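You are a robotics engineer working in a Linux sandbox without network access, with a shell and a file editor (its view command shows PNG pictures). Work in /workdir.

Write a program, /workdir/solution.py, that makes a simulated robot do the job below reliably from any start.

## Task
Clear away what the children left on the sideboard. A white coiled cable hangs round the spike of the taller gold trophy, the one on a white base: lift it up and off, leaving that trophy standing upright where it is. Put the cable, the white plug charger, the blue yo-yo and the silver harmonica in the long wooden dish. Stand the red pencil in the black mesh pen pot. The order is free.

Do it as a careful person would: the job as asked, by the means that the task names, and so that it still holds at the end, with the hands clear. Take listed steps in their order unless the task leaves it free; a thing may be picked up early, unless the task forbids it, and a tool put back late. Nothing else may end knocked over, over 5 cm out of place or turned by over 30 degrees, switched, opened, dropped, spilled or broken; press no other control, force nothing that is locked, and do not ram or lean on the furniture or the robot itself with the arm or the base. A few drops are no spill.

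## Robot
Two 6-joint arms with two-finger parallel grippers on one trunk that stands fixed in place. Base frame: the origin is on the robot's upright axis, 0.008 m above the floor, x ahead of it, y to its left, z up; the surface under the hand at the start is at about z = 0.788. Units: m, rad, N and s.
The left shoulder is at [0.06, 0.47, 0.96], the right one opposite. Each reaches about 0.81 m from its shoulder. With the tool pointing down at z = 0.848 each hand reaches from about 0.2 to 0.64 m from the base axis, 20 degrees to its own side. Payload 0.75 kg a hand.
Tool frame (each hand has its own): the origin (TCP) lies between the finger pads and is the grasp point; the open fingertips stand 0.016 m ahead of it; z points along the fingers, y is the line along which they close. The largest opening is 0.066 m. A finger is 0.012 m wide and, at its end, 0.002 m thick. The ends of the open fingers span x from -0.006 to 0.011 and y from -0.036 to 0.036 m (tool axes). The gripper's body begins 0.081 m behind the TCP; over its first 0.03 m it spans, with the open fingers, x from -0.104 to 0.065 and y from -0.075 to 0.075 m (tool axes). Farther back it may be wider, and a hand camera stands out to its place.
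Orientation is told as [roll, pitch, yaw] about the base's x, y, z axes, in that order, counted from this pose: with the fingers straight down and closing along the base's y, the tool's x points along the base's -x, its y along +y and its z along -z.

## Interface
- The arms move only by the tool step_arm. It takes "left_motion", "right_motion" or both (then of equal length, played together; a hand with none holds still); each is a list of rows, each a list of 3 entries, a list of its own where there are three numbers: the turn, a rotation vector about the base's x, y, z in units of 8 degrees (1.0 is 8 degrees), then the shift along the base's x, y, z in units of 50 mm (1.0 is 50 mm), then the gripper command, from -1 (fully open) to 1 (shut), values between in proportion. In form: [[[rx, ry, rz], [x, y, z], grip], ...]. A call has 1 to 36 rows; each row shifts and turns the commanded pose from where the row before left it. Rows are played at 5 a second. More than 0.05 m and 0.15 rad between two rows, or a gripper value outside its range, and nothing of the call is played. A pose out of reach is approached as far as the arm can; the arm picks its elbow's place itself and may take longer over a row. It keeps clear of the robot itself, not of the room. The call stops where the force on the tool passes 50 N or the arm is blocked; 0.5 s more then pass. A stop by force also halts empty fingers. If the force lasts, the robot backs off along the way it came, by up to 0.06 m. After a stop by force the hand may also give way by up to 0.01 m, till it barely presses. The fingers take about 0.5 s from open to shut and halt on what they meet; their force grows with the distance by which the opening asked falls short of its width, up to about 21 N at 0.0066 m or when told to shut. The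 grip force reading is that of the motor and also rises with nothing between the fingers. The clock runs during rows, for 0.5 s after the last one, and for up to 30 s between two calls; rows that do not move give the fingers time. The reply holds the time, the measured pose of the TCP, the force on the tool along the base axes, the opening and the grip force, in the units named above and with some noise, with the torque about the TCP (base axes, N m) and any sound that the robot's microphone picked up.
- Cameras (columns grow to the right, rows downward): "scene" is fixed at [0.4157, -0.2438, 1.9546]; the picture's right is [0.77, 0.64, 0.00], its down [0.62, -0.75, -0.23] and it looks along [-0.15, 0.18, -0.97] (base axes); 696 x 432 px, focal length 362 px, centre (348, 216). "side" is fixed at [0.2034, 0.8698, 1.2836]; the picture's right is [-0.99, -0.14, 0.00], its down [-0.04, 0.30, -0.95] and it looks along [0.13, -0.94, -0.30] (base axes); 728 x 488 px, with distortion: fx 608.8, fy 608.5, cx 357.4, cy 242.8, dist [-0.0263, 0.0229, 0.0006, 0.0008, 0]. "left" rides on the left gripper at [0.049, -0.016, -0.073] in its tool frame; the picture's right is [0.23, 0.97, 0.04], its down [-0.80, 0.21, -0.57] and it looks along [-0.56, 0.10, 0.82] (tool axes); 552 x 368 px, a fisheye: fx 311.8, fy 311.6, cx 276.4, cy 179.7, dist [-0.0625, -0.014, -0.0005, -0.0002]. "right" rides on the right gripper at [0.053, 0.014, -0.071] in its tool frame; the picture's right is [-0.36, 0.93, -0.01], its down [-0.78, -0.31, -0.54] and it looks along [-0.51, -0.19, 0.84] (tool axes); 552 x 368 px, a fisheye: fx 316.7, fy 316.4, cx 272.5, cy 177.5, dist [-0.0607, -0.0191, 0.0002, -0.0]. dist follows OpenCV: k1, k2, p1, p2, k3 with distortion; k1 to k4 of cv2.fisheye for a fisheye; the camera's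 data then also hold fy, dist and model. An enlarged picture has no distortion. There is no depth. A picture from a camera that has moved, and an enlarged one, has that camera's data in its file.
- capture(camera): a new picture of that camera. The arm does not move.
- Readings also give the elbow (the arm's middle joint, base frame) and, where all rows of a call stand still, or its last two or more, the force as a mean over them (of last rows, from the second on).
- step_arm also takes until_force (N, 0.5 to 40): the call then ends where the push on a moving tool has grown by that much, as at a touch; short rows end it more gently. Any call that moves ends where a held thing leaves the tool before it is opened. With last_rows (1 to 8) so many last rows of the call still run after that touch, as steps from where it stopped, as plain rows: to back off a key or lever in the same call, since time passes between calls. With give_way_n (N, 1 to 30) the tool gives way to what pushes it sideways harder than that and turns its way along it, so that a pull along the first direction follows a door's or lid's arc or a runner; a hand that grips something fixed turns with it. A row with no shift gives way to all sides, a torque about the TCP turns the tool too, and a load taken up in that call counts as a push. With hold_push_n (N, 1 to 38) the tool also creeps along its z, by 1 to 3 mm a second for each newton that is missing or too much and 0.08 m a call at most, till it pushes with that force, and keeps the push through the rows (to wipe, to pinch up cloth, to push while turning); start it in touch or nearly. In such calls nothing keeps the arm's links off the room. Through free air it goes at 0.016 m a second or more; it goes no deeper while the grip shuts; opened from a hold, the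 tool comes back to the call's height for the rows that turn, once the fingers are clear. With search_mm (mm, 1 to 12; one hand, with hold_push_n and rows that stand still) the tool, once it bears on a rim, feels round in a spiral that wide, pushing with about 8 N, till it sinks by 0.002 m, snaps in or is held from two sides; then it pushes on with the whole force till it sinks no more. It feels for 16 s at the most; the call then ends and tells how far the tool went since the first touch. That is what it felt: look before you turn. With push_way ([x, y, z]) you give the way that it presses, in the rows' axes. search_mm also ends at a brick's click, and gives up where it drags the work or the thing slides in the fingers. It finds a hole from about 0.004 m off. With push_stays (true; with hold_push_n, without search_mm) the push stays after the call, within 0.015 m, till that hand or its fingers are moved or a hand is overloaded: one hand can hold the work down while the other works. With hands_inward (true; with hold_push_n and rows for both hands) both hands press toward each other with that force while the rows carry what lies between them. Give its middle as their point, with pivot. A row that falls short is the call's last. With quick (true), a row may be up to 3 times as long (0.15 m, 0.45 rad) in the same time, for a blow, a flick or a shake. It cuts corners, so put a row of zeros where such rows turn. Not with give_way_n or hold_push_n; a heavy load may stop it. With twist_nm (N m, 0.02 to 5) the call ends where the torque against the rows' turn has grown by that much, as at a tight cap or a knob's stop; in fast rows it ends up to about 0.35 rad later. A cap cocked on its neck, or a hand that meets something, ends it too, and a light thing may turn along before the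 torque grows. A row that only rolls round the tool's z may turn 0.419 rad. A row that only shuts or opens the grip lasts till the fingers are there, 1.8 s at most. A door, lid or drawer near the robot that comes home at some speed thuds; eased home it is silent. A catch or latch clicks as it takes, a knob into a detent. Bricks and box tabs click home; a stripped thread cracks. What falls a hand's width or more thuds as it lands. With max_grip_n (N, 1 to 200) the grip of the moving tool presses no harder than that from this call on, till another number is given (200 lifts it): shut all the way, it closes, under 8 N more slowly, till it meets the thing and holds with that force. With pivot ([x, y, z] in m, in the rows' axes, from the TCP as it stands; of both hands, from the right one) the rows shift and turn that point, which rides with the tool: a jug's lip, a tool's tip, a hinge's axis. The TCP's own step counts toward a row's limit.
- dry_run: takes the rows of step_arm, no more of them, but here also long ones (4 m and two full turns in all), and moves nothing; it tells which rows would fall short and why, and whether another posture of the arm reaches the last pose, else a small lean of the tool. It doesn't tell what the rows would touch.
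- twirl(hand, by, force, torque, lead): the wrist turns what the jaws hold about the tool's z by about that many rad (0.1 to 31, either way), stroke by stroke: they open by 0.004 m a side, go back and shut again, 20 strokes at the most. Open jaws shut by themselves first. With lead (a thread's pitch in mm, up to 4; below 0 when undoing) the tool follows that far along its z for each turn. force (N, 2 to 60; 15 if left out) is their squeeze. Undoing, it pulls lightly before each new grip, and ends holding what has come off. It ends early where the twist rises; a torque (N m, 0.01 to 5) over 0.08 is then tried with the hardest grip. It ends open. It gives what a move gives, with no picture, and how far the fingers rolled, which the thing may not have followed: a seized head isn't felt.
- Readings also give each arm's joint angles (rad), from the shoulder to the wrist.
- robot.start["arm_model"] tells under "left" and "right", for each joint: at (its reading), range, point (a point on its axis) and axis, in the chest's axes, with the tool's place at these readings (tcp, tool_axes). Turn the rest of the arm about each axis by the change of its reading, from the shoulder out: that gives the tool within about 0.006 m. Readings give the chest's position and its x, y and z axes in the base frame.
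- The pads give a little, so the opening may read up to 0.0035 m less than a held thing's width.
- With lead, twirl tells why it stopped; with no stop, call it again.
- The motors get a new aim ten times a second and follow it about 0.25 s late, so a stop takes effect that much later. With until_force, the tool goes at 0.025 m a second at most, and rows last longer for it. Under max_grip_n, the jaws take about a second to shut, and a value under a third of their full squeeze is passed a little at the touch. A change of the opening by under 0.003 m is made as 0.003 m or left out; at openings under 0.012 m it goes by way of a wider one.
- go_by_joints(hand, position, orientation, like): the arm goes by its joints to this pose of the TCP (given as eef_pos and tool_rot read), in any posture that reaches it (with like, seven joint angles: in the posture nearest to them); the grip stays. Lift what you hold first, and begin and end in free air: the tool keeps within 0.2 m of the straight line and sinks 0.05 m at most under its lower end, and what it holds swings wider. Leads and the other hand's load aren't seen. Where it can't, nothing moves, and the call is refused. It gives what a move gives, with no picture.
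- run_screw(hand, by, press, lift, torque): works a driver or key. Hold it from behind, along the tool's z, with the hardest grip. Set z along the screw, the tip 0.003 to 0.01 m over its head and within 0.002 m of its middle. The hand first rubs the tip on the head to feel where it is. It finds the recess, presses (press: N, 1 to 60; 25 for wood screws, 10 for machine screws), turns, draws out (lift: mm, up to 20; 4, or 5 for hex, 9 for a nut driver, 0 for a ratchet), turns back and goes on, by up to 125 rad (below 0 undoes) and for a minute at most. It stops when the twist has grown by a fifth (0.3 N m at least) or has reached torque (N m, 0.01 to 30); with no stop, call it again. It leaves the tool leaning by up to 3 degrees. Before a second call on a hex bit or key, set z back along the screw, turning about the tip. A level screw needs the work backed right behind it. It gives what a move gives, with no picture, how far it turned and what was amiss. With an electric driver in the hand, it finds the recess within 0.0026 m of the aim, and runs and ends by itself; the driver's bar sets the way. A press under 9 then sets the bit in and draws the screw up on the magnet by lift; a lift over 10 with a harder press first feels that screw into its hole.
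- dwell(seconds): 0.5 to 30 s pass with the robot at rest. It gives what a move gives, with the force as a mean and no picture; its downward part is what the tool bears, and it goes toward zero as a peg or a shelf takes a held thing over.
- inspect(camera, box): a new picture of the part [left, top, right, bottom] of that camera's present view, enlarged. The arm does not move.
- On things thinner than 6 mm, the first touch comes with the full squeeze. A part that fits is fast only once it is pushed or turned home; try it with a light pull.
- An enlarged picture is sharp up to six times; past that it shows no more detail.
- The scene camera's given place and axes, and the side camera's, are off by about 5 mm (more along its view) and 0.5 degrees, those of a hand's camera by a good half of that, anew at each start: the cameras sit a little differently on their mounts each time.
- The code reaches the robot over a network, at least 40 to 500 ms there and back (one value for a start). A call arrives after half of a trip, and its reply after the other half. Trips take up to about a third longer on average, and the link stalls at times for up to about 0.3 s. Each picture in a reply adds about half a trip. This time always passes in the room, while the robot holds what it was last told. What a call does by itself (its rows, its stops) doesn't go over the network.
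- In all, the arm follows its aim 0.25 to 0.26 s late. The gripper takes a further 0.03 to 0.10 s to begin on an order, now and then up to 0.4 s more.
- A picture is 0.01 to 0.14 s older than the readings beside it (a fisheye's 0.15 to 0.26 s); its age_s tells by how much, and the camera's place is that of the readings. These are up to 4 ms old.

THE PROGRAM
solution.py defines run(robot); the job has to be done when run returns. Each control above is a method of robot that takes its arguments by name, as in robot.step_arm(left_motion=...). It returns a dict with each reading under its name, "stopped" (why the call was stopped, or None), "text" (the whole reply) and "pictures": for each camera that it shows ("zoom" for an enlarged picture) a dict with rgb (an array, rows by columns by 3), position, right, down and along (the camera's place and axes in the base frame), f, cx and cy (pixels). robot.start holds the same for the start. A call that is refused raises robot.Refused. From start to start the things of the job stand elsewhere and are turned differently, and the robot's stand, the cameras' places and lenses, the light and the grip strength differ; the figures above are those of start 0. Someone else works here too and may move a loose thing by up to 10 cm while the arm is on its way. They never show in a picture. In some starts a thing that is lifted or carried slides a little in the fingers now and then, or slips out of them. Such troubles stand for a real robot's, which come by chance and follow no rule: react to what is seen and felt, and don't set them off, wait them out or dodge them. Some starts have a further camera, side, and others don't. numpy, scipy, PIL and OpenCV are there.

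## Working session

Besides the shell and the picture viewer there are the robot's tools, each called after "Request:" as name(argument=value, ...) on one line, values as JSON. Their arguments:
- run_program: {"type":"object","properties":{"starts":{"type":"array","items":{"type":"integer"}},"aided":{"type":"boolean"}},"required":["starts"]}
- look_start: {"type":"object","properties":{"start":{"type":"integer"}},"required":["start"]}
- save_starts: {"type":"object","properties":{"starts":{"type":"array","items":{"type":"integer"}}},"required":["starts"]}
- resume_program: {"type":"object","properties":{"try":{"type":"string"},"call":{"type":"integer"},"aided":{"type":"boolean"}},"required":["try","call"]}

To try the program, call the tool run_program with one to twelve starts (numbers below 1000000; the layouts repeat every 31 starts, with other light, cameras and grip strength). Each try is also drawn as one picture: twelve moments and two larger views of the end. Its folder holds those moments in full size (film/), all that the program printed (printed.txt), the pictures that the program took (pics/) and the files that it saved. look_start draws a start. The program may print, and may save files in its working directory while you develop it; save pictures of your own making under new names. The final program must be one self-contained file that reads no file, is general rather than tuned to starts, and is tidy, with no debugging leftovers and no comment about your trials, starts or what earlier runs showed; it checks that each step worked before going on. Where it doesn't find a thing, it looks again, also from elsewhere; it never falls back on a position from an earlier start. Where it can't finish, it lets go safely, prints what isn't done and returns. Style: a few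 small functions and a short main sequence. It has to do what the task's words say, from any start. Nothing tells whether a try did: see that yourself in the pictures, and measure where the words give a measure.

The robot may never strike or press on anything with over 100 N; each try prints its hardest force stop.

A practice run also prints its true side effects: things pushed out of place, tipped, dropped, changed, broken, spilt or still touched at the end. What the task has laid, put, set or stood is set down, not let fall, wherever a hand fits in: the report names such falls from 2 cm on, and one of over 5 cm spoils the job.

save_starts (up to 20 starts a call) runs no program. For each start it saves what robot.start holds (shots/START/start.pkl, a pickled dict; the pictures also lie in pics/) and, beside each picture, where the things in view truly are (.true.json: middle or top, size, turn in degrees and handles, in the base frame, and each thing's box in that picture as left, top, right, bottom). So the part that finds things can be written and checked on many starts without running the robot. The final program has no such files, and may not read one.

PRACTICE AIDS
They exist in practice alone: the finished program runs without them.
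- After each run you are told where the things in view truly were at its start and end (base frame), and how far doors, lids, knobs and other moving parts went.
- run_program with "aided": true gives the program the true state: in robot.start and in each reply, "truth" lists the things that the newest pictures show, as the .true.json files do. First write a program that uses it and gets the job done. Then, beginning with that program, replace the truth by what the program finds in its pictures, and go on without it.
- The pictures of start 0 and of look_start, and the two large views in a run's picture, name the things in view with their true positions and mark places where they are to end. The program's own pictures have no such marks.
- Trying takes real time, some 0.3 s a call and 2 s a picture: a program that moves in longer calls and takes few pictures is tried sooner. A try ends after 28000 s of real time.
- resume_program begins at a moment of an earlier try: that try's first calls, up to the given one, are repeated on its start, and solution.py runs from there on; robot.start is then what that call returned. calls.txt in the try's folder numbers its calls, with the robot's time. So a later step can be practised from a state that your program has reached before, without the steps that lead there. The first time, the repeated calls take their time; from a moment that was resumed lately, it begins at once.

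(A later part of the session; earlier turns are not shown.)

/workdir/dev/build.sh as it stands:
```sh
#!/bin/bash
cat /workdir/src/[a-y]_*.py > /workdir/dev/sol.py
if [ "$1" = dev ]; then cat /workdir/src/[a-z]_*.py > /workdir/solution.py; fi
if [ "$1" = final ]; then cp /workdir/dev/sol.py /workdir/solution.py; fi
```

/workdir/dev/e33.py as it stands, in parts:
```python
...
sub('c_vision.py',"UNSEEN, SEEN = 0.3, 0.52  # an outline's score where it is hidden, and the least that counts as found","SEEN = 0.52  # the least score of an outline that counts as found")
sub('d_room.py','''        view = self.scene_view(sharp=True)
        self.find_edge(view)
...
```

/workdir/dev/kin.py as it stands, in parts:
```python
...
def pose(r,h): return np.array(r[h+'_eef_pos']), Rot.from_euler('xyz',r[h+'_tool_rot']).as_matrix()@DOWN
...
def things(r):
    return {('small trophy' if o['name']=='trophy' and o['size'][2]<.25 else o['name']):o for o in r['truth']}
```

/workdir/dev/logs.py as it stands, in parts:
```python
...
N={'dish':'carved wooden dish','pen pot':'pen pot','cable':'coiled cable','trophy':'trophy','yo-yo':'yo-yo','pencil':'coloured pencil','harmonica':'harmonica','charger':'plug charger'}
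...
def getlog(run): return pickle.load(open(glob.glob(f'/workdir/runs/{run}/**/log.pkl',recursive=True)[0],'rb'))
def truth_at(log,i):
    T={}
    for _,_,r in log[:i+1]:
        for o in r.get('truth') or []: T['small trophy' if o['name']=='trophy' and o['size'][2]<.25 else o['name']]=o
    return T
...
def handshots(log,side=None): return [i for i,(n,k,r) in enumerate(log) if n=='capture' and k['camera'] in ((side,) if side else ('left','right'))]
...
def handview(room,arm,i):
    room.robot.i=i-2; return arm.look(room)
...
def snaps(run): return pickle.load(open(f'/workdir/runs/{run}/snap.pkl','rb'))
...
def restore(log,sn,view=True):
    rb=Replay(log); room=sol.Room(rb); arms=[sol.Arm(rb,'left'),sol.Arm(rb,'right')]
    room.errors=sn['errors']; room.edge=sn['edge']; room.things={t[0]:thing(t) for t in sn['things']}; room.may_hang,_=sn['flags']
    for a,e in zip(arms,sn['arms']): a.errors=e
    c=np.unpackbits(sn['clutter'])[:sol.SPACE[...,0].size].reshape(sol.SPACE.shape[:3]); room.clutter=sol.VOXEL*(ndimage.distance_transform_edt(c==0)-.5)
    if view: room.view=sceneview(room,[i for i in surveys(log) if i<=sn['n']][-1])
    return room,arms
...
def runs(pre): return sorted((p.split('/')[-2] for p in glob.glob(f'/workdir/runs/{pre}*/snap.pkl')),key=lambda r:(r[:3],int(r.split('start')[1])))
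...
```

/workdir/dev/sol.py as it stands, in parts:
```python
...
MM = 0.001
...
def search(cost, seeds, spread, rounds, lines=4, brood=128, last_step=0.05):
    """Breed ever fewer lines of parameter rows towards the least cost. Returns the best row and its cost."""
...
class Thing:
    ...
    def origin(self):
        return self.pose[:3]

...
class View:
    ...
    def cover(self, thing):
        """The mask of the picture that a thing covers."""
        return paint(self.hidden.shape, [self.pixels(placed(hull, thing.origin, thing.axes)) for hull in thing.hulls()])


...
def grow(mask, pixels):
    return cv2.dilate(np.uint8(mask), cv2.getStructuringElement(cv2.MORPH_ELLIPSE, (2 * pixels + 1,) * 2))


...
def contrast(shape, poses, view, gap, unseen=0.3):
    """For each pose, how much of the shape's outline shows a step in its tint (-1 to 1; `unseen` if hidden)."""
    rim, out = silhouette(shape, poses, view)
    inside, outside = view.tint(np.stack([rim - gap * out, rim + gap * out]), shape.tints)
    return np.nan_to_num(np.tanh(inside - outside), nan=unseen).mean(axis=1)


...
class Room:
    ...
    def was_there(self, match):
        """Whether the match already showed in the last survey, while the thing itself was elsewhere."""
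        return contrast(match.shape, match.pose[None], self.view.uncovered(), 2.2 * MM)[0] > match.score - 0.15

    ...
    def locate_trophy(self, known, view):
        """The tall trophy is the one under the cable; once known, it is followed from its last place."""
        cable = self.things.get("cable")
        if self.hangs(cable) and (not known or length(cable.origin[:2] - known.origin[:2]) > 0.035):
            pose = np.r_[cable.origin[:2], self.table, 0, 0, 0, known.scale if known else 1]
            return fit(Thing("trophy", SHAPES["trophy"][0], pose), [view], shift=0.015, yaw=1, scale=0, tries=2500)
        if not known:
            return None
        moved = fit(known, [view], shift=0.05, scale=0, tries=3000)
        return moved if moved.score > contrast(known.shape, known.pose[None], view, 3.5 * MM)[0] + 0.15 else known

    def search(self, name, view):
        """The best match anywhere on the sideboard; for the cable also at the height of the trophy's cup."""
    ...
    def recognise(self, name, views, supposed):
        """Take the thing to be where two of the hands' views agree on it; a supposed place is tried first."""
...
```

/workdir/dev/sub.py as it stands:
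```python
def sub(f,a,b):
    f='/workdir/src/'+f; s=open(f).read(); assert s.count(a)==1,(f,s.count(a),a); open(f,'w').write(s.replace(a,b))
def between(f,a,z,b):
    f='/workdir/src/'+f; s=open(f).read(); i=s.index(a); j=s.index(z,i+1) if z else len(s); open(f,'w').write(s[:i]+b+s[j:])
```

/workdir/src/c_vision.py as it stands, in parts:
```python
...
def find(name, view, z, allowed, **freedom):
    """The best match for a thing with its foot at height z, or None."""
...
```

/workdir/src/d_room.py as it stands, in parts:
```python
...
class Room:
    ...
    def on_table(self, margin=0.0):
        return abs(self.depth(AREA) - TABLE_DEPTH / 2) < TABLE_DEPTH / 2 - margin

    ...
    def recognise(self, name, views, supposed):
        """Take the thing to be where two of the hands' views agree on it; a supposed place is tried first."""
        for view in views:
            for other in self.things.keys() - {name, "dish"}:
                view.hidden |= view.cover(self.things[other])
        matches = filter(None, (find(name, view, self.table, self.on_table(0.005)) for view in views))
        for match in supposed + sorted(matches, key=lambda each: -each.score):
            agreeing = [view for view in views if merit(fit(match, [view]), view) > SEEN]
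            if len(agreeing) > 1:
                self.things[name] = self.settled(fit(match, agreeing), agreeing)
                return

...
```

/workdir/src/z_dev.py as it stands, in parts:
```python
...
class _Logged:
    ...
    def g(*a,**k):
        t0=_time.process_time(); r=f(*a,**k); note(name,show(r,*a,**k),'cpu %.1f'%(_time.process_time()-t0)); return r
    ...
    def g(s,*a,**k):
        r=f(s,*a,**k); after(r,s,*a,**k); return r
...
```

```bash
cd /workdir/dev; export OMP_NUM_THREADS=1 OPENBLAS_NUM_THREADS=1; time (python3 t46.py 0 later & python3 t46.py 1 later; wait)
```

```text
016_start999001 94 ['harmonica off [345.3 387. ]']
016_start999001 123 ['harmonica off [345.5 385.7]']
016_start999001 153 ['harmonica off [348.1 391.8]']
016_start999001 173 ['harmonica off [345.9 386.7]', 'charger on side']
016_start999001 203 ['harmonica off [345.3 386.8]', 'charger on side']
016_start999001 266 ['charger on side']
016_start999001 297 ['charger on side']
013_start93 212 ['charger on side']
013_start93 242 ['charger on side']
013_start93 275 ['charger on side']
013_start93 308 ['charger on side']
013_start71 243 ['trophy off [206.4 -35.4]']
013_start71 274 ['trophy off [206.4 -35.4]']
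done 36
done 36
real	3m48.436s
user	7m23.467s
sys	0m2.537s
```

```bash
cd /workdir/dev; python3 - <<'E'
import re,glob
for f in sorted(glob.glob('/workdir/runs/01[3-9]_*/notes.txt')):
    L=[(l.split()[0][1:],*re.search(r'trop (\S+) (\S+) (\S+)',l).groups()) for l in open(f) if 'SURVEY' in l and re.search(r'trop (\S+) (\S+) (\S+)',l)]
    if max(max(abs(int(a)),abs(int(b))) for _,_,a,b in L[1:])>7 or min(float(s) for _,s,_,_ in L[2:])<.3: print(f.split('/')[-2],' | '.join(' '.join(x) for x in L))
E
sed -n '/study_trophy/,/END/p' ../runs/015_start137/notes.txt | cut -c1-200 | head -12
```

```text
013_start52 9 0.27 20 -9 | 53 0.23 11 -1 | 94 0.54 2 1 | 123 0.54 2 1 | 152 0.54 2 1 | 178 0.54 2 1 | 207 0.54 2 1 | 236 0.54 2 1 | 266 0.54 2 1
013_start71 9 0.21 -15 11 | 57 0.25 10 6 | 99 0.52 0 2 | 128 0.52 0 2 | 160 0.52 0 2 | 187 0.52 0 2 | 216 0.32 206 -35 | 247 0.32 206 -35 | 278 0.32 206 -35
013_start96 7 0.48 -9 5 | 10 0.48 -9 5 | 13 0.48 -9 5 | 56 0.47 -4 1 | 98 0.44 -2 -0 | 126 0.44 -2 -0 | 153 0.44 -2 -0 | 176 0.44 -2 -0 | 203 0.44 -2 -0 | 231 0.44 -2 -0 | 260 0.44 -2 -0
014_start144 9 0.28 -14 11 | 54 0.31 -9 18 | 94 0.50 4 3 | 126 0.50 4 3 | 136 0.50 4 3 | 164 0.50 4 3 | 189 0.50 4 3 | 217 0.50 4 3 | 248 0.50 4 3 | 279 0.50 4 3
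014_start151 9 0.34 -1 12 | 53 0.34 6 19 | 98 0.59 6 10 | 127 0.59 6 10 | 156 0.59 6 10 | 184 0.59 6 10 | 212 0.59 6 10 | 243 0.59 6 10
015_start154 11 0.38 12 -4 | 59 0.38 9 2 | 104 0.43 8 3 | 135 0.43 8 3 | 168 0.43 8 3 | 201 0.43 8 3 | 234 0.43 8 3 | 267 0.43 8 3
015_start271828 9 0.35 15 23 | 54 0.37 -0 16 | 98 0.52 2 0 | 128 0.52 2 0 | 156 0.52 2 0 | 183 0.52 2 0 | 211 0.52 2 0 | 240 0.52 2 0 | 271 0.52 2 0
015_start50001 11 0.42 13 2 | 57 0.44 -2 10 | 105 0.53 -2 -0 | 139 0.53 -2 -0 | 169 0.53 -2 -0 | 201 0.53 -2 -0 | 231 0.53 -2 -0 | 264 0.53 -2 -0
015_start777777 9 0.32 -0 -4 | 58 0.33 9 -14 | 104 0.52 -5 -3 | 133 0.52 -5 -3 | 164 0.52 -5 -3 | 193 0.52 -5 -3 | 223 0.52 -5 -3 | 254 0.52 -5 -3
016_start999001 9 0.39 -3 8 | 54 0.33 3 10 | 98 0.49 2 1 | 127 0.49 2 1 | 157 0.49 2 1 | 177 0.49 2 1 | 207 0.49 2 1 | 212 0.49 2 1 | 217 0.49 2 1 | 270 0.49 2 1 | 301 0.49 2 1
[64 166.9] study_trophy True cpu 3.1
[64 166.9] plan left cable table 8.9 cpu 3.6
[64 166.9] plan right cable table 883.6 cpu 0.6
[64 166.9] MOVE left cable table 8.9 [2.1, 0.05, -0.94, -0.26, 0.08, -0.27, -0.26, 0.01, -0.0, 0.01, -0.76, 0.05, -0.82, 0.08, 0.14, -0.17]
[65 175.1]   grip 66.0 -> 66.0
[65 175.1] route ('left', 2) cpu 0.5
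[76 190.4] still_there trophy False
[76 190.4] pick_up False cpu 2.7
[76 190.4] END False hover fix [0. 0. 0.] 0.84
[95 229.0] study_trophy True cpu 2.9
[95 229.0] plan left cable table 8.0 cpu 3.6
[95 229.0] plan right cable table 1213.7 cpu 0.6
```

```bash
cd /workdir/dev; cat > e35.py <<'E'
from sub import *
sub('d_room.py','''        return moved if moved.score > contrast(known.shape, known.pose[None], view, 3.5 * MM)[0] + 0.15 else known
''','''        gain = moved.score - contrast(known.shape, known.pose[None], view, 3.5 * MM)[0]
        return moved if gain > 0.15 and not self.was_there(moved) else known
''')
E
python3 e35.py; ./build.sh dev; awk 'length>120' sol.py
cat > t47.py <<'E'
# recognise(): true hits and false hits (true thing hidden) on calibration views
from logs import *
part=int(sys.argv[1])
for run in (runs('014')+runs('015'))[part::2][:int(sys.argv[2])]:
    log=getlog(run); S=[s for s in snaps(run) if s['tag']=='survey']; sn=S[1]; T=truth_at(log,sn['n']); line=run
    for name in ('charger','harmonica','yo-yo','pencil','cable','pen pot','dish'):
        for hide in(False,True):
            if name=='cable' and not hide or name in('dish','pen pot','yo-yo') and hide: continue
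            room,arms=restore(log,sn,False); views=[]
            for a in arms:
                for i in [i for i in handshots(log,a.side) if i<sn['n']][::2]: views.append(handview(room,a,i))
            if hide:
                for v in views: v.hidden|=sol.grow(v.cover(room.things[name]),8)
            del room.things[name]
            room.recognise(name,views,[]); t=room.things.get(name)
            if hide: line+=' FALSE %s %.2f %s'%(name,t.score,t.origin*1e3) if t else ''
            else: line+=' |%s %s'%(name[:4],'none' if not t else '%.0f'%(np.linalg.norm(t.origin[:2]-T[N[name]]['centre'][:2])*1e3))
    print(line,flush=True)
E
export OMP_NUM_THREADS=1 OPENBLAS_NUM_THREADS=1; time (timeout 560 python3 t47.py 0 7 & timeout 560 python3 t47.py 1 7; wait)
```

```text
014_start126 |char 7 |harm 2 |yo-y 4 |penc 10 |pen  5 |dish 9
014_start125 |char 10 |harm 2 |yo-y 1 |penc 11 |pen  4 |dish none
014_start134 |char 9 |harm 3 |yo-y 2 |penc 9 |pen  none |dish none
014_start129 |char 11 |harm 2 |yo-y 2 |penc 9 |pen  1 |dish none
014_start135 |char 12 |harm 5 |yo-y 5 |penc 16 |pen  none |dish none
014_start138 |char 10 |harm 1 |yo-y 1 |penc 12 |pen  none |dish 8
014_start139 |char 10 |harm 1 |yo-y 2 |penc 9 |pen  none |dish none
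014_start140 |char 5 |harm 5 |yo-y 5 |penc 6 |pen  4 |dish none
014_start144 |char 10 |harm 1 |yo-y 1 |penc 11 |pen  0 |dish none
014_start143 |char 12 |harm 2 |yo-y 3 |penc 8 |pen  1 |dish none
014_start151 |char 7 |harm 10 FALSE harmonica 0.83 [238.5 117.3 796.2] |yo-y none |penc 17 |pen  10 |dish none
014_start148 |char none |harm 2 |yo-y 1 |penc 11 |pen  2 |dish none
015_start136 |char 13 |harm 2 |yo-y 3 |penc 14 |pen  6 |dish none
015_start137 |char 10 |harm 3 |yo-y 10 |penc 11 |pen  6 |dish none
real	6m19.685s
user	12m24.650s
sys	0m1.841s
```

```bash
cd /workdir/dev; cat > e36.py <<'E'
from sub import *
sub('d_room.py','(find(name, view, self.table, self.on_table(0.005)) for view in views)','(find(name, view, self.table, self.on_table(0.02)) for view in views)')
E
python3 e36.py; ./build.sh dev; python3 - <<'E'
import re,glob
for f in sorted(glob.glob('/workdir/runs/0*/notes.txt')):
    k=0
    for l in open(f):
        if 'MOVE' in l: mv=l.strip(); 
        if 'grip 0.0' in l: g=l.strip(); k+=1; t0=float(l.split()[1][:-1]); n0=int(l.split()[0][1:])
        if 'left the tool' in l: print(f.split('/')[-2],'grip no',k,' '.join(mv.split()[3:12]),g.split('->')[1],'calls after',int(l.split()[0][1:])-n0,re.search(r'row \d+',l).group(),'dt %.1f'%(float(l.split()[1][:-1])-t0))
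E
```

```text
008_start0 grip no 1 right charger dish 2.0 [-2.73, 0.06, 0.58, 0.05, 0.0,  33.3 calls after 2 row 7 dt 3.7
008_start3 grip no 1 right charger dish 12.1 [3.49, 0.95, 0.95, -0.28, -0.45,  43.2 calls after 2 row 4 dt 2.7
009_start4 grip no 1 left cable table 5.6 [2.07, 0.0, -1.03, -0.2, -0.01,  4.4 calls after 2 row 5 dt 3.5
009_start4 grip no 4 right charger dish 1.8 [-2.57, -0.07, -0.33, -0.04, -0.02,  34.7 calls after 2 row 5 dt 3.9
009_start4 grip no 9 right charger dish 5.5 [1.45, -0.05, 0.53, 0.1, 0.09,  36.0 calls after 2 row 5 dt 3.6
012_start59 grip no 2 right yo-yo dish 1.4 [-1.07, -0.04, -0.31, 0.08, 0.04,  55.9 calls after 3 row 9 dt 8.2
013_start68 grip no 3 right yo-yo dish 5.6 [0.92, 0.08, 0.79, 0.26, -0.27,  58.2 calls after 3 row 1 dt 3.7
013_start93 grip no 4 right charger dish 6.9 [3.16, 0.21, 0.62, 0.16, 0.27,  34.4 calls after 2 row 5 dt 3.6
013_start93 grip no 5 right charger dish 6.2 [3.13, 0.29, 0.43, -0.04, -0.24,  32.8 calls after 2 row 5 dt 3.8
014_start140 grip no 4 right charger dish 3.5 [-0.07, 0.05, -0.25, -0.04, 0.03,  34.8 calls after 2 row 6 dt 3.9
016_start999001 grip no 4 right charger dish 5.6 [-3.2, -0.08, -0.1, 0.29, 0.51,  34.7 calls after 2 row 5 dt 3.5
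```

Request:
run_program(starts=[3103,6200,9306,12409,15510,18611,21717,24818,27921,31024,34127,37228], aided=true)

```text
start 3103: the program ran to its end; ended at 572 s after 262 calls; force stops 0; side effects: none; picture: runs/017_start3103/film.png
truly, at the start (base frame, m): coiled cable middle [0.39, 0.224, 1.024]; carved wooden dish middle [0.435, -0.208, 0.829], turned -101.0 degrees; plug charger middle [0.555, 0.105, 0.816], turned -83.0 degrees; yo-yo middle [0.366, 0.099, 0.822], turned 174.0 degrees; harmonica middle [0.297, -0.011, 0.814], turned -95.0 degrees; coloured pencil middle [0.428, 0.0, 0.808], turned -94.0 degrees; pen pot middle [0.262, -0.14, 0.853], turned -10.0 degrees; trophy middle [0.396, 0.232, 0.969], turned -139.0 degrees; disc player eject button middle [0.423, 0.682, 0.834], slid to -0.0 (shut 0.0, open 0.003); disc player play button middle [0.417, 0.595, 0.834], slid to -0.0 (shut 0.0, open 0.003); disc tray middle [0.504, 0.775, 0.829], slid to 0.0 (shut 0.0, open 0.148); disc player middle [0.536, 0.702, 0.832], turned -94.0 degrees
truly, at the end (base frame, m): coiled cable middle [0.446, -0.213, 0.82]; carved wooden dish middle [0.441, -0.214, 0.829], turned -101.0 degrees; plug charger middle [0.428, -0.292, 0.825], turned -17.0 degrees; yo-yo middle [0.456, -0.132, 0.831], turned -174.0 degrees; harmonica middle [0.453, -0.197, 0.838], turned -134.0 degrees; coloured pencil middle [0.258, -0.13, 0.872], turned -175.0 degrees; pen pot middle [0.262, -0.14, 0.853], turned -10.0 degrees; trophy middle [0.399, 0.234, 0.97], turned -139.0 degrees
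truly, parts that move: disc player eject button slides from 0 (shut) to 3 (open) mm: -0 at the start, -0 to -0 on the way, -0 at the end; disc player play button slides from 0 (shut) to 3 (open) mm: -0 at the start, -0 to -0 on the way, -0 at the end; disc tray slides from 0 (shut) to 148 (open) mm: 0 at the start, 0 to 0 on the way, 0 at the end; disc player power button slides from 0 (shut) to 3 (open) mm: -0 at the start, -0 to -0 on the way, -0 at the end; sliding window catch slides from 0 (shut) to 20 (open) mm: 20 at the start, 20 to 20 on the way, 20 at the end
l:cab>tab r:cab>dis r:yo->dis l:cha>tab FAIL l:cha>tab r:cha>dis r:har>dis r:pen>pen

start 6200: the program ran to its end; ended at 496 s after 246 calls; force stops 0; side effects: none; picture: runs/017_start6200/film.png
truly, at the start (base frame, m): coiled cable middle [0.43, 0.278, 1.018]; carved wooden dish middle [0.492, -0.257, 0.81], turned -109.0 degrees; plug charger middle [0.412, 0.14, 0.799], turned -130.0 degrees; yo-yo middle [0.282, 0.027, 0.805], turned 94.0 degrees; harmonica middle [0.335, -0.134, 0.798], turned -171.0 degrees; coloured pencil middle [0.435, -0.036, 0.791], turned -90.0 degrees; pen pot middle [0.338, -0.326, 0.836], turned 122.0 degrees; trophy middle [0.428, 0.289, 0.961], turned -85.0 degrees; framed certificate middle [0.675, 0.117, 0.912], turned -92.0 degrees
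truly, at the end (base frame, m): coiled cable middle [0.491, -0.26, 0.801]; carved wooden dish middle [0.491, -0.259, 0.81], turned -110.0 degrees; plug charger middle [0.47, -0.331, 0.807], turned -19.0 degrees; yo-yo middle [0.516, -0.191, 0.813], turned 104.0 degrees; harmonica middle [0.493, -0.247, 0.82], turned 115.0 degrees; coloured pencil middle [0.343, -0.317, 0.855], turned 163.0 degrees; pen pot middle [0.338, -0.326, 0.836], turned 122.0 degrees; trophy middle [0.428, 0.29, 0.961], turned -85.0 degrees
truly, parts that move: disc player power button slides from 0 (shut) to 3 (open) mm: -0 at the start, -0 to -0 on the way, -0 at the end; disc player play button slides from 0 (shut) to 3 (open) mm: -0 at the start, -0 to -0 on the way, -0 at the end; disc player eject button slides from 0 (shut) to 3 (open) mm: -0 at the start, -0 to -0 on the way, -0 at the end; disc tray slides from 0 (shut) to 148 (open) mm: 0 at the start, 0 to 0 on the way, 0 at the end; sliding window catch slides from 0 (shut) to 20 (open) mm: 20 at the start, 20 to 20 on the way, 20 at the end; sideboard second sliding door slides from 0 (shut) to 580 (open) mm: 0 at the start, 0 to 0 on the way, 0 at the end
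l:cab>tab r:cab>dis r:yo->dis r:cha>dis r:har>dis r:pen>pen

start 9306: the program ran to its end; ended at 522 s after 242 calls; force stops 0; side effects: none; picture: runs/017_start9306/film.png
truly, at the start (base frame, m): coiled cable middle [0.546, 0.381, 1.031]; carved wooden dish middle [0.592, -0.098, 0.827], turned -100.0 degrees; plug charger middle [0.551, 0.107, 0.816], turned 71.0 degrees; yo-yo middle [0.336, 0.22, 0.82], turned 168.0 degrees; harmonica middle [0.422, -0.158, 0.814], turned 49.0 degrees; coloured pencil middle [0.445, 0.005, 0.807], turned -92.0 degrees; pen pot middle [0.38, -0.32, 0.853], turned -136.0 degrees; trophy middle [0.553, 0.384, 0.974], turned -166.0 degrees; disc player eject button middle [0.417, 0.686, 0.834], slid to -0.0 (shut 0.0, open 0.003); disc player play button middle [0.414, 0.599, 0.834], slid to -0.0 (shut 0.0, open 0.003); disc player power button middle [0.413, 0.564, 0.834], slid to -0.0 (shut 0.0, open 0.003); disc tray middle [0.495, 0.781, 0.828], slid to 0.0 (shut 0.0, open 0.148); disc player middle [0.53, 0.71, 0.832], turned -92.0 degrees
truly, at the end (base frame, m): coiled cable middle [0.6, -0.113, 0.818]; carved wooden dish middle [0.596, -0.088, 0.827], turned -99.0 degrees; plug charger middle [0.583, -0.176, 0.829], turned -23.0 degrees; yo-yo middle [0.605, -0.019, 0.829], turned -100.0 degrees; harmonica middle [0.593, -0.127, 0.836], turned 124.0 degrees; coloured pencil middle [0.384, -0.329, 0.871], turned 23.0 degrees; pen pot middle [0.38, -0.32, 0.853], turned -136.0 degrees; trophy middle [0.553, 0.384, 0.974], turned -166.0 degrees
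truly, parts that move: disc player eject button slides from 0 (shut) to 3 (open) mm: -0 at the start, -0 to -0 on the way, -0 at the end; disc player play button slides from 0 (shut) to 3 (open) mm: -0 at the start, -0 to -0 on the way, -0 at the end; disc player power button slides from 0 (shut) to 3 (open) mm: -0 at the start, -0 to -0 on the way, -0 at the end; disc tray slides from 0 (shut) to 148 (open) mm: 0 at the start, 0 to 0 on the way, 0 at the end; sliding window catch slides from 0 (shut) to 20 (open) mm: 20 at the start, 20 to 20 on the way, 20 at the end; louvred window shutter slides from 0 (shut) to 560 (open) mm: 0 at the start, 0 to 0 on the way, 0 at the end
l:cab>tab r:cab>dis l:yo->dis r:cha>dis r:har>dis r:pen>pen

start 12409: the program ran to its end; ended at 524 s after 274 calls; force stops 0; side effects: none; picture: runs/017_start12409/film.png
truly, at the start (base frame, m): coiled cable middle [0.595, 0.278, 1.02]; carved wooden dish middle [0.673, -0.24, 0.814], turned -84.0 degrees; plug charger middle [0.61, 0.099, 0.803], turned -10.0 degrees; yo-yo middle [0.374, 0.004, 0.809], turned 176.0 degrees; harmonica middle [0.382, -0.13, 0.801], turned 87.0 degrees; coloured pencil middle [0.502, -0.055, 0.794], turned -83.0 degrees; pen pot middle [0.467, -0.175, 0.84], turned -13.0 degrees; trophy middle [0.589, 0.286, 0.963], turned -62.0 degrees; disc player eject button middle [0.372, 0.615, 0.821], slid to -0.0 (shut 0.0, open 0.003); disc player play button middle [0.382, 0.528, 0.821], slid to -0.0 (shut 0.0, open 0.003); disc tray middle [0.435, 0.721, 0.815], slid to 0.0 (shut 0.0, open 0.148); disc player power button middle [0.386, 0.494, 0.821], slid to -0.0 (shut 0.0, open 0.003); disc player middle [0.48, 0.656, 0.819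], turned -83.0 degrees
truly, at the end (base frame, m): coiled cable middle [0.68, -0.241, 0.805]; carved wooden dish middle [0.677, -0.242, 0.814], turned -87.0 degrees; plug charger middle [0.675, -0.32, 0.811], turned 175.0 degrees; yo-yo middle [0.672, -0.166, 0.818], turned 147.0 degrees; harmonica middle [0.681, -0.227, 0.823], turned -127.0 degrees; coloured pencil middle [0.457, -0.177, 0.858], turned 147.0 degrees; pen pot middle [0.467, -0.175, 0.84], turned -13.0 degrees; trophy middle [0.588, 0.286, 0.963], turned -62.0 degrees
truly, parts that move: disc player eject button slides from 0 (shut) to 3 (open) mm: -0 at the start, -0 to -0 on the way, -0 at the end; disc player play button slides from 0 (shut) to 3 (open) mm: -0 at the start, -0 to -0 on the way, -0 at the end; disc tray slides from 0 (shut) to 148 (open) mm: 0 at the start, 0 to 0 on the way, 0 at the end; disc player power button slides from 0 (shut) to 3 (open) mm: -0 at the start, -0 to -0 on the way, -0 at the end; sliding window catch slides from 0 (shut) to 20 (open) mm: 20 at the start, 20 to 20 on the way, 20 at the end; louvred window shutter slides from 0 (shut) to 560 (open) mm: 0 at the start, 0 to 0 on the way, 0 at the end; sideboard second sliding door slides from 0 (shut) to 580 (open) mm: 0 at the start, 0 to 0 on the way, 0 at the end
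l:cab>tab r:cab>dis r:yo->dis l:cha>tab r:cha>dis r:har>dis r:pen>pen

start 15510: the program ran to its end; ended at 486 s after 241 calls; force stops 0; side effects: none; picture: runs/017_start15510/film.png
truly, at the start (base frame, m): coiled cable middle [0.538, 0.204, 1.029], turned -143.0 degrees; carved wooden dish middle [0.578, -0.087, 0.824], turned -101.0 degrees; plug charger middle [0.325, 0.106, 0.813], turned -158.0 degrees; yo-yo middle [0.381, 0.268, 0.817], turned -116.0 degrees; harmonica middle [0.317, -0.085, 0.81], turned -116.0 degrees; coloured pencil middle [0.442, 0.0, 0.803], turned -87.0 degrees; pen pot middle [0.463, -0.34, 0.849], turned -95.0 degrees; trophy middle [0.55, 0.213, 0.971], turned -143.0 degrees; disc player eject button middle [0.349, 0.675, 0.83], slid to -0.0 (shut 0.0, open 0.003); disc player play button middle [0.354, 0.589, 0.83], slid to -0.0 (shut 0.0, open 0.003); disc player power button middle [0.356, 0.554, 0.83], slid to -0.0 (shut 0.0, open 0.003); disc tray middle [0.417, 0.778, 0.824], slid to 0.0 (shut 0.0, open 0.148); disc player middle [0.459, 0.71, 0.828], turned -87.0 degrees
truly, at the end (base frame, m): coiled cable middle [0.579, -0.086, 0.816], turned -103.0 degrees; carved wooden dish middle [0.579, -0.08, 0.824], turned -102.0 degrees; plug charger middle [0.556, -0.172, 0.831], turned -126.0 degrees; yo-yo middle [0.588, -0.003, 0.826], turned -28.0 degrees; harmonica middle [0.579, -0.067, 0.833], turned -138.0 degrees; coloured pencil middle [0.461, -0.337, 0.879], turned 64.0 degrees; pen pot middle [0.463, -0.34, 0.849], turned -95.0 degrees; trophy middle [0.551, 0.213, 0.971], turned -143.0 degrees
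truly, parts that move: disc player eject button slides from 0 (shut) to 3 (open) mm: -0 at the start, -0 to -0 on the way, -0 at the end; disc player play button slides from 0 (shut) to 3 (open) mm: -0 at the start, -0 to -0 on the way, -0 at the end; disc player power button slides from 0 (shut) to 3 (open) mm: -0 at the start, -0 to -0 on the way, -0 at the end; disc tray slides from 0 (shut) to 148 (open) mm: 0 at the start, 0 to 0 on the way, 0 at the end; sliding window catch slides from 0 (shut) to 20 (open) mm: 20 at the start, 20 to 20 on the way, 20 at the end; sideboard second sliding door slides from 0 (shut) to 580 (open) mm: 0 at the start, 0 to 0 on the way, 0 at the end
l:cab>tab r:cab>dis l:yo->dis r:cha>dis r:har>dis r:pen>pen

start 18611: the program ran to its end; ended at 599 s after 291 calls; force stops 0; side effects: none; picture: runs/017_start18611/film.png
truly, at the start (base frame, m): coiled cable middle [0.526, 0.316, 0.996], turned 77.0 degrees; carved wooden dish middle [0.625, -0.106, 0.82], turned -105.0 degrees; plug charger middle [0.448, 0.22, 0.805], turned 116.0 degrees; yo-yo middle [0.339, 0.172, 0.811], turned -12.0 degrees; harmonica middle [0.471, -0.055, 0.805], turned -9.0 degrees; coloured pencil middle [0.474, 0.098, 0.798], turned -93.0 degrees; pen pot middle [0.328, -0.211, 0.843], turned 13.0 degrees; trophy middle [0.518, 0.277, 0.954], turned 79.0 degrees; television middle [0.419, -0.752, 1.047], turned -93.0 degrees
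truly, at the end (base frame, m): coiled cable middle [0.624, -0.107, 0.811], turned -107.0 degrees; carved wooden dish middle [0.625, -0.104, 0.82], turned -105.0 degrees; plug charger middle [0.605, -0.183, 0.815], turned 67.0 degrees; yo-yo middle [0.645, -0.022, 0.821], turned -74.0 degrees; harmonica middle [0.637, -0.08, 0.829], turned 31.0 degrees; coloured pencil middle [0.336, -0.204, 0.862], turned -24.0 degrees; pen pot middle [0.328, -0.211, 0.843], turned 13.0 degrees; trophy middle [0.518, 0.276, 0.954], turned 79.0 degrees
truly, parts that move: disc player power button slides from 0 (shut) to 3 (open) mm: -0 at the start, -0 to -0 on the way, -0 at the end; disc player play button slides from 0 (shut) to 3 (open) mm: -0 at the start, -0 to -0 on the way, -0 at the end; sliding window catch slides from 0 (shut) to 20 (open) mm: 20 at the start, 20 to 20 on the way, 20 at the end; sideboard second sliding door slides from 0 (shut) to 580 (open) mm: 0 at the start, 0 to 0 on the way, 0 at the end
l:cab>tab r:cab>dis r:yo->dis l:cha>tab r:cha>dis FAIL r:cha>dis r:har>dis l:pen>pen

start 21717: the program ran to its end; ended at 583 s after 270 calls; force stops 0; side effects: none; picture: runs/017_start21717/film.png
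truly, at the start (base frame, m): coiled cable middle [0.554, 0.346, 1.034]; carved wooden dish middle [0.567, -0.038, 0.828], turned -97.0 degrees; plug charger middle [0.493, 0.226, 0.816], turned 120.0 degrees; yo-yo middle [0.341, 0.317, 0.821], turned -30.0 degrees; harmonica middle [0.377, 0.039, 0.814], turned 15.0 degrees; coloured pencil middle [0.478, 0.098, 0.807], turned -94.0 degrees; pen pot middle [0.344, -0.217, 0.853], turned -4.0 degrees; trophy middle [0.564, 0.35, 0.976], turned -166.0 degrees; television middle [0.398, -0.751, 1.056], turned -95.0 degrees; disc player play button middle [0.471, 0.693, 0.834], slid to -0.0 (shut 0.0, open 0.003); disc player power button middle [0.468, 0.658, 0.834], slid to -0.0 (shut 0.0, open 0.003); disc player eject button middle [0.478, 0.78, 0.834], slid to -0.0 (shut 0.0, open 0.003)
truly, at the end (base frame, m): coiled cable middle [0.566, -0.076, 0.819]; carved wooden dish middle [0.567, -0.047, 0.828], turned -96.0 degrees; plug charger middle [0.564, -0.125, 0.844], turned -68.0 degrees; yo-yo middle [0.58, 0.029, 0.83], turned -133.0 degrees; harmonica middle [0.573, -0.05, 0.842], turned 85.0 degrees; coloured pencil middle [0.345, -0.192, 0.88], turned -6.0 degrees; pen pot middle [0.344, -0.217, 0.853], turned -4.0 degrees; trophy middle [0.564, 0.35, 0.977], turned -166.0 degrees
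truly, parts that move: disc player play button slides from 0 (shut) to 3 (open) mm: -0 at the start, -0 to -0 on the way, -0 at the end; disc player power button slides from 0 (shut) to 3 (open) mm: -0 at the start, -0 to -0 on the way, -0 at the end; disc player eject button slides from 0 (shut) to 3 (open) mm: -0 at the start, -0 to -0 on the way, -0 at the end; sliding window catch slides from 0 (shut) to 20 (open) mm: 20 at the start, 20 to 20 on the way, 20 at the end
l:cab>tab r:cab>dis l:yo->dis l:cha>tab r:cha>dis r:har>dis l:pen>pen

start 24818: the program ran to its end; ended at 550 s after 248 calls; force stops 0; side effects: none; picture: runs/017_start24818/film.png
truly, at the start (base frame, m): coiled cable middle [0.471, 0.107, 1.013]; carved wooden dish middle [0.602, -0.243, 0.812], turned 92.0 degrees; plug charger middle [0.39, 0.094, 0.801], turned 149.0 degrees; yo-yo middle [0.343, 0.179, 0.806], turned -69.0 degrees; harmonica middle [0.405, -0.204, 0.799], turned -44.0 degrees; coloured pencil middle [0.449, -0.06, 0.793], turned -91.0 degrees; pen pot middle [0.38, -0.317, 0.838], turned 135.0 degrees; trophy middle [0.482, 0.111, 0.957], turned -168.0 degrees; disc player eject button middle [0.403, 0.62, 0.819], slid to -0.0 (shut 0.0, open 0.003); disc player play button middle [0.402, 0.533, 0.819], slid to -0.0 (shut 0.0, open 0.003); disc player power button middle [0.402, 0.498, 0.819], slid to -0.0 (shut 0.0, open 0.003); disc tray middle [0.478, 0.718, 0.814], slid to 0.0 (shut 0.0, open 0.148); disc player middle [0.515, 0.647, 0.817], turned -91.0 degrees
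truly, at the end (base frame, m): coiled cable middle [0.611, -0.241, 0.803]; carved wooden dish middle [0.609, -0.242, 0.812], turned 91.0 degrees; plug charger middle [0.624, -0.301, 0.809], turned 51.0 degrees; yo-yo middle [0.6, -0.171, 0.815], turned -152.0 degrees; harmonica middle [0.609, -0.229, 0.821], turned 54.0 degrees; coloured pencil middle [0.37, -0.296, 0.865], turned 165.0 degrees; pen pot middle [0.38, -0.317, 0.838], turned 135.0 degrees; trophy middle [0.482, 0.111, 0.957], turned -168.0 degrees
truly, parts that move: disc player eject button slides from 0 (shut) to 3 (open) mm: -0 at the start, -0 to -0 on the way, -0 at the end; disc player play button slides from 0 (shut) to 3 (open) mm: -0 at the start, -0 to -0 on the way, -0 at the end; disc player power button slides from 0 (shut) to 3 (open) mm: -0 at the start, -0 to -0 on the way, -0 at the end; disc tray slides from 0 (shut) to 148 (open) mm: 0 at the start, 0 to 0 on the way, 0 at the end; sliding window catch slides from 0 (shut) to 20 (open) mm: 20 at the start, 20 to 20 on the way, 20 at the end
l:cab>tab r:cab>dis r:yo->dis r:cha>dis r:har>dis r:pen>pen

start 27921: the program ran to its end; ended at 558 s after 271 calls; force stops 0; side effects: none; picture: runs/017_start27921/film.png
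truly, at the start (base frame, m): coiled cable middle [0.553, 0.242, 1.022]; carved wooden dish middle [0.591, -0.173, 0.82], turned 105.0 degrees; plug charger middle [0.489, 0.15, 0.81], turned -58.0 degrees; yo-yo middle [0.366, 0.272, 0.817], turned 117.0 degrees; harmonica middle [0.289, -0.02, 0.809], turned 8.0 degrees; coloured pencil middle [0.443, 0.069, 0.801], turned -95.0 degrees; pen pot middle [0.325, -0.173, 0.846], turned -32.0 degrees; trophy middle [0.552, 0.25, 0.966], turned -88.0 degrees; disc player play button middle [0.445, 0.664, 0.827], slid to -0.0 (shut 0.0, open 0.003); disc player power button middle [0.442, 0.629, 0.827], slid to -0.0 (shut 0.0, open 0.003); disc player eject button middle [0.453, 0.751, 0.827], slid to -0.0 (shut 0.0, open 0.003)
truly, at the end (base frame, m): coiled cable middle [0.593, -0.182, 0.811]; carved wooden dish middle [0.588, -0.183, 0.82], turned 104.0 degrees; plug charger middle [0.609, -0.26, 0.819], turned 6.0 degrees; yo-yo middle [0.569, -0.112, 0.825], turned 167.0 degrees; harmonica middle [0.586, -0.171, 0.83], turned -119.0 degrees; coloured pencil middle [0.318, -0.175, 0.876], turned -23.0 degrees; pen pot middle [0.325, -0.173, 0.846], turned -32.0 degrees; trophy middle [0.552, 0.25, 0.966], turned -88.0 degrees
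truly, parts that move: disc player play button slides from 0 (shut) to 3 (open) mm: -0 at the start, -0 to -0 on the way, -0 at the end; disc player power button slides from 0 (shut) to 3 (open) mm: -0 at the start, -0 to -0 on the way, -0 at the end; disc player eject button slides from 0 (shut) to 3 (open) mm: -0 at the start, -0 to -0 on the way, -0 at the end; sliding window catch slides from 0 (shut) to 20 (open) mm: 20 at the start, 20 to 20 on the way, 20 at the end
l:cab>tab r:cab>dis l:yo->dis l:cha>tab r:cha>dis r:har>dis l:pen>pen

start 31024: the program ran to its end; ended at 558 s after 281 calls; force stops 0; side effects: none; picture: runs/017_start31024/film.png
truly, at the start (base frame, m): coiled cable middle [0.413, 0.339, 1.0], turned -117.0 degrees; carved wooden dish middle [0.644, -0.186, 0.812], turned -107.0 degrees; plug charger middle [0.516, 0.199, 0.8], turned -63.0 degrees; yo-yo middle [0.369, 0.067, 0.807], turned -59.0 degrees; harmonica middle [0.421, -0.079, 0.799], turned -27.0 degrees; coloured pencil middle [0.462, 0.0, 0.791], turned -85.0 degrees; pen pot middle [0.384, -0.219, 0.837], turned 132.0 degrees; trophy middle [0.441, 0.363, 0.95], turned -114.0 degrees; disc player power button middle [0.359, 0.551, 0.818], slid to -0.0 (shut 0.0, open 0.003); disc player play button middle [0.355, 0.586, 0.818], slid to -0.0 (shut 0.0, open 0.003); disc player eject button middle [0.347, 0.672, 0.818], slid to -0.0 (shut 0.0, open 0.003); disc player middle [0.456, 0.711, 0.816], turned -85.0 degrees
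truly, at the end (base frame, m): coiled cable middle [0.644, -0.196, 0.804], turned 98.0 degrees; carved wooden dish middle [0.644, -0.187, 0.812], turned -107.0 degrees; plug charger middle [0.611, -0.273, 0.815], turned -125.0 degrees; yo-yo middle [0.666, -0.108, 0.816], turned -89.0 degrees; harmonica middle [0.646, -0.209, 0.827], turned 37.0 degrees; coloured pencil middle [0.393, -0.214, 0.855], turned 176.0 degrees; pen pot middle [0.384, -0.219, 0.837], turned 132.0 degrees; trophy middle [0.441, 0.362, 0.95], turned -116.0 degrees
truly, parts that move: disc player power button slides from 0 (shut) to 3 (open) mm: -0 at the start, -0 to -0 on the way, -0 at the end; disc player play button slides from 0 (shut) to 3 (open) mm: -0 at the start, -0 to -0 on the way, -0 at the end; disc player eject button slides from 0 (shut) to 3 (open) mm: -0 at the start, -0 to -0 on the way, -0 at the end; disc tray slides from 0 (shut) to 148 (open) mm: 0 at the start, 0 to 0 on the way, 0 at the end; sliding window catch slides from 0 (shut) to 20 (open) mm: 20 at the start, 20 to 20 on the way, 20 at the end; sideboard second sliding door slides from 0 (shut) to 580 (open) mm: 0 at the start, 0 to 0 on the way, 0 at the end
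l:cab>tab r:cab>dis r:yo->dis l:cha>tab r:cha>dis FAIL r:cha>dis r:har>dis r:pen>pen

start 34127: the program ran to its end; ended at 526 s after 260 calls; force stops 0; side effects: none; picture: runs/017_start34127/film.png
truly, at the start (base frame, m): coiled cable middle [0.501, 0.362, 1.011], turned 110.0 degrees; carved wooden dish middle [0.528, -0.207, 0.821], turned -80.0 degrees; plug charger middle [0.308, 0.024, 0.81], turned 64.0 degrees; yo-yo middle [0.334, 0.266, 0.815], turned -143.0 degrees; harmonica middle [0.311, -0.07, 0.808], turned -132.0 degrees; coloured pencil middle [0.418, -0.009, 0.801], turned -91.0 degrees; pen pot middle [0.33, -0.313, 0.847], turned 41.0 degrees; trophy middle [0.505, 0.345, 0.956], turned 109.0 degrees; disc player power button middle [0.378, 0.55, 0.828], slid to -0.0 (shut 0.0, open 0.003); disc player play button middle [0.379, 0.585, 0.828], slid to -0.0 (shut 0.0, open 0.003); disc player eject button middle [0.381, 0.672, 0.828], slid to -0.0 (shut 0.0, open 0.003); disc player middle [0.494, 0.697, 0.826], turned -91.0 degrees
truly, at the end (base frame, m): coiled cable middle [0.531, -0.215, 0.813], turned 98.0 degrees; carved wooden dish middle [0.526, -0.205, 0.821], turned -80.0 degrees; plug charger middle [0.551, -0.295, 0.83], turned -69.0 degrees; yo-yo middle [0.514, -0.134, 0.824], turned 94.0 degrees; harmonica middle [0.531, -0.229, 0.83], turned -32.0 degrees; coloured pencil middle [0.325, -0.286, 0.875], turned 11.0 degrees; pen pot middle [0.33, -0.312, 0.847], turned 41.0 degrees; trophy middle [0.505, 0.345, 0.957], turned 110.0 degrees
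truly, parts that move: disc player power button slides from 0 (shut) to 3 (open) mm: -0 at the start, -0 to -0 on the way, -0 at the end; disc player play button slides from 0 (shut) to 3 (open) mm: -0 at the start, -0 to -0 on the way, -0 at the end; disc player eject button slides from 0 (shut) to 3 (open) mm: -0 at the start, -0 to -0 on the way, -0 at the end; sliding window catch slides from 0 (shut) to 20 (open) mm: 20 at the start, 20 to 20 on the way, 20 at the end
l:cab>tab r:cab>dis l:yo->dis r:cha>dis r:har>dis r:pen>pen

start 37228: the program ran to its end; ended at 607 s after 254 calls; force stops 0; side effects: none; picture: runs/017_start37228/film.png
truly, at the start (base frame, m): coiled cable middle [0.524, 0.085, 1.018]; carved wooden dish middle [0.529, -0.144, 0.812], turned -92.0 degrees; plug charger middle [0.413, 0.125, 0.801], turned -121.0 degrees; yo-yo middle [0.301, -0.011, 0.807], turned 170.0 degrees; harmonica middle [0.296, -0.189, 0.8], turned -35.0 degrees; coloured pencil middle [0.434, -0.029, 0.792], turned -91.0 degrees; pen pot middle [0.375, -0.384, 0.838], turned 35.0 degrees; trophy middle [0.533, 0.087, 0.961], turned -172.0 degrees; disc player power button middle [0.396, 0.53, 0.819], slid to -0.0 (shut 0.0, open 0.003); disc player play button middle [0.397, 0.565, 0.819], slid to -0.0 (shut 0.0, open 0.003); disc player eject button middle [0.4, 0.652, 0.819], slid to -0.0 (shut 0.0, open 0.003); disc player middle [0.512, 0.677, 0.817], turned -91.0 degrees; trophy middle [0.665, 0.263, 0.892], turned -91.0 degrees; disc tray middle [0.477, 0.748, 0.813], slid to 0.0 (shut 0.0, open 0.148); disc player plug middle [0.708, 0.614, 0.855], turned -91.0 degrees; disc player cord middle [0.659, 0.576, 0.797]
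truly, at the end (base frame, m): coiled cable middle [0.535, -0.15, 0.803]; carved wooden dish middle [0.53, -0.148, 0.812], turned -92.0 degrees; plug charger middle [0.523, -0.235, 0.815], turned -138.0 degrees; yo-yo middle [0.535, -0.073, 0.816], turned 163.0 degrees; harmonica middle [0.535, -0.134, 0.822], turned -133.0 degrees; coloured pencil middle [0.386, -0.38, 0.856], turned 7.0 degrees; pen pot middle [0.376, -0.384, 0.838], turned 35.0 degrees; trophy middle [0.536, 0.088, 0.961], turned -172.0 degrees
truly, parts that move: disc player power button slides from 0 (shut) to 3 (open) mm: -0 at the start, -0 to -0 on the way, -0 at the end; disc player play button slides from 0 (shut) to 3 (open) mm: -0 at the start, -0 to -0 on the way, -0 at the end; disc player eject button slides from 0 (shut) to 3 (open) mm: -0 at the start, -0 to -0 on the way, -0 at the end; disc tray slides from 0 (shut) to 148 (open) mm: 0 at the start, 0 to 0 on the way, 0 at the end; sliding window catch slides from 0 (shut) to 20 (open) mm: 20 at the start, 20 to 20 on the way, 20 at the end; sideboard second sliding door slides from 0 (shut) to 580 (open) mm: 0 at the start, 0 to 0 on the way, 0 at the end
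l:cab>tab r:cab>dis r:yo->dis r:cha>dis FAIL r:cha>dis r:har>dis r:pen>pen
```

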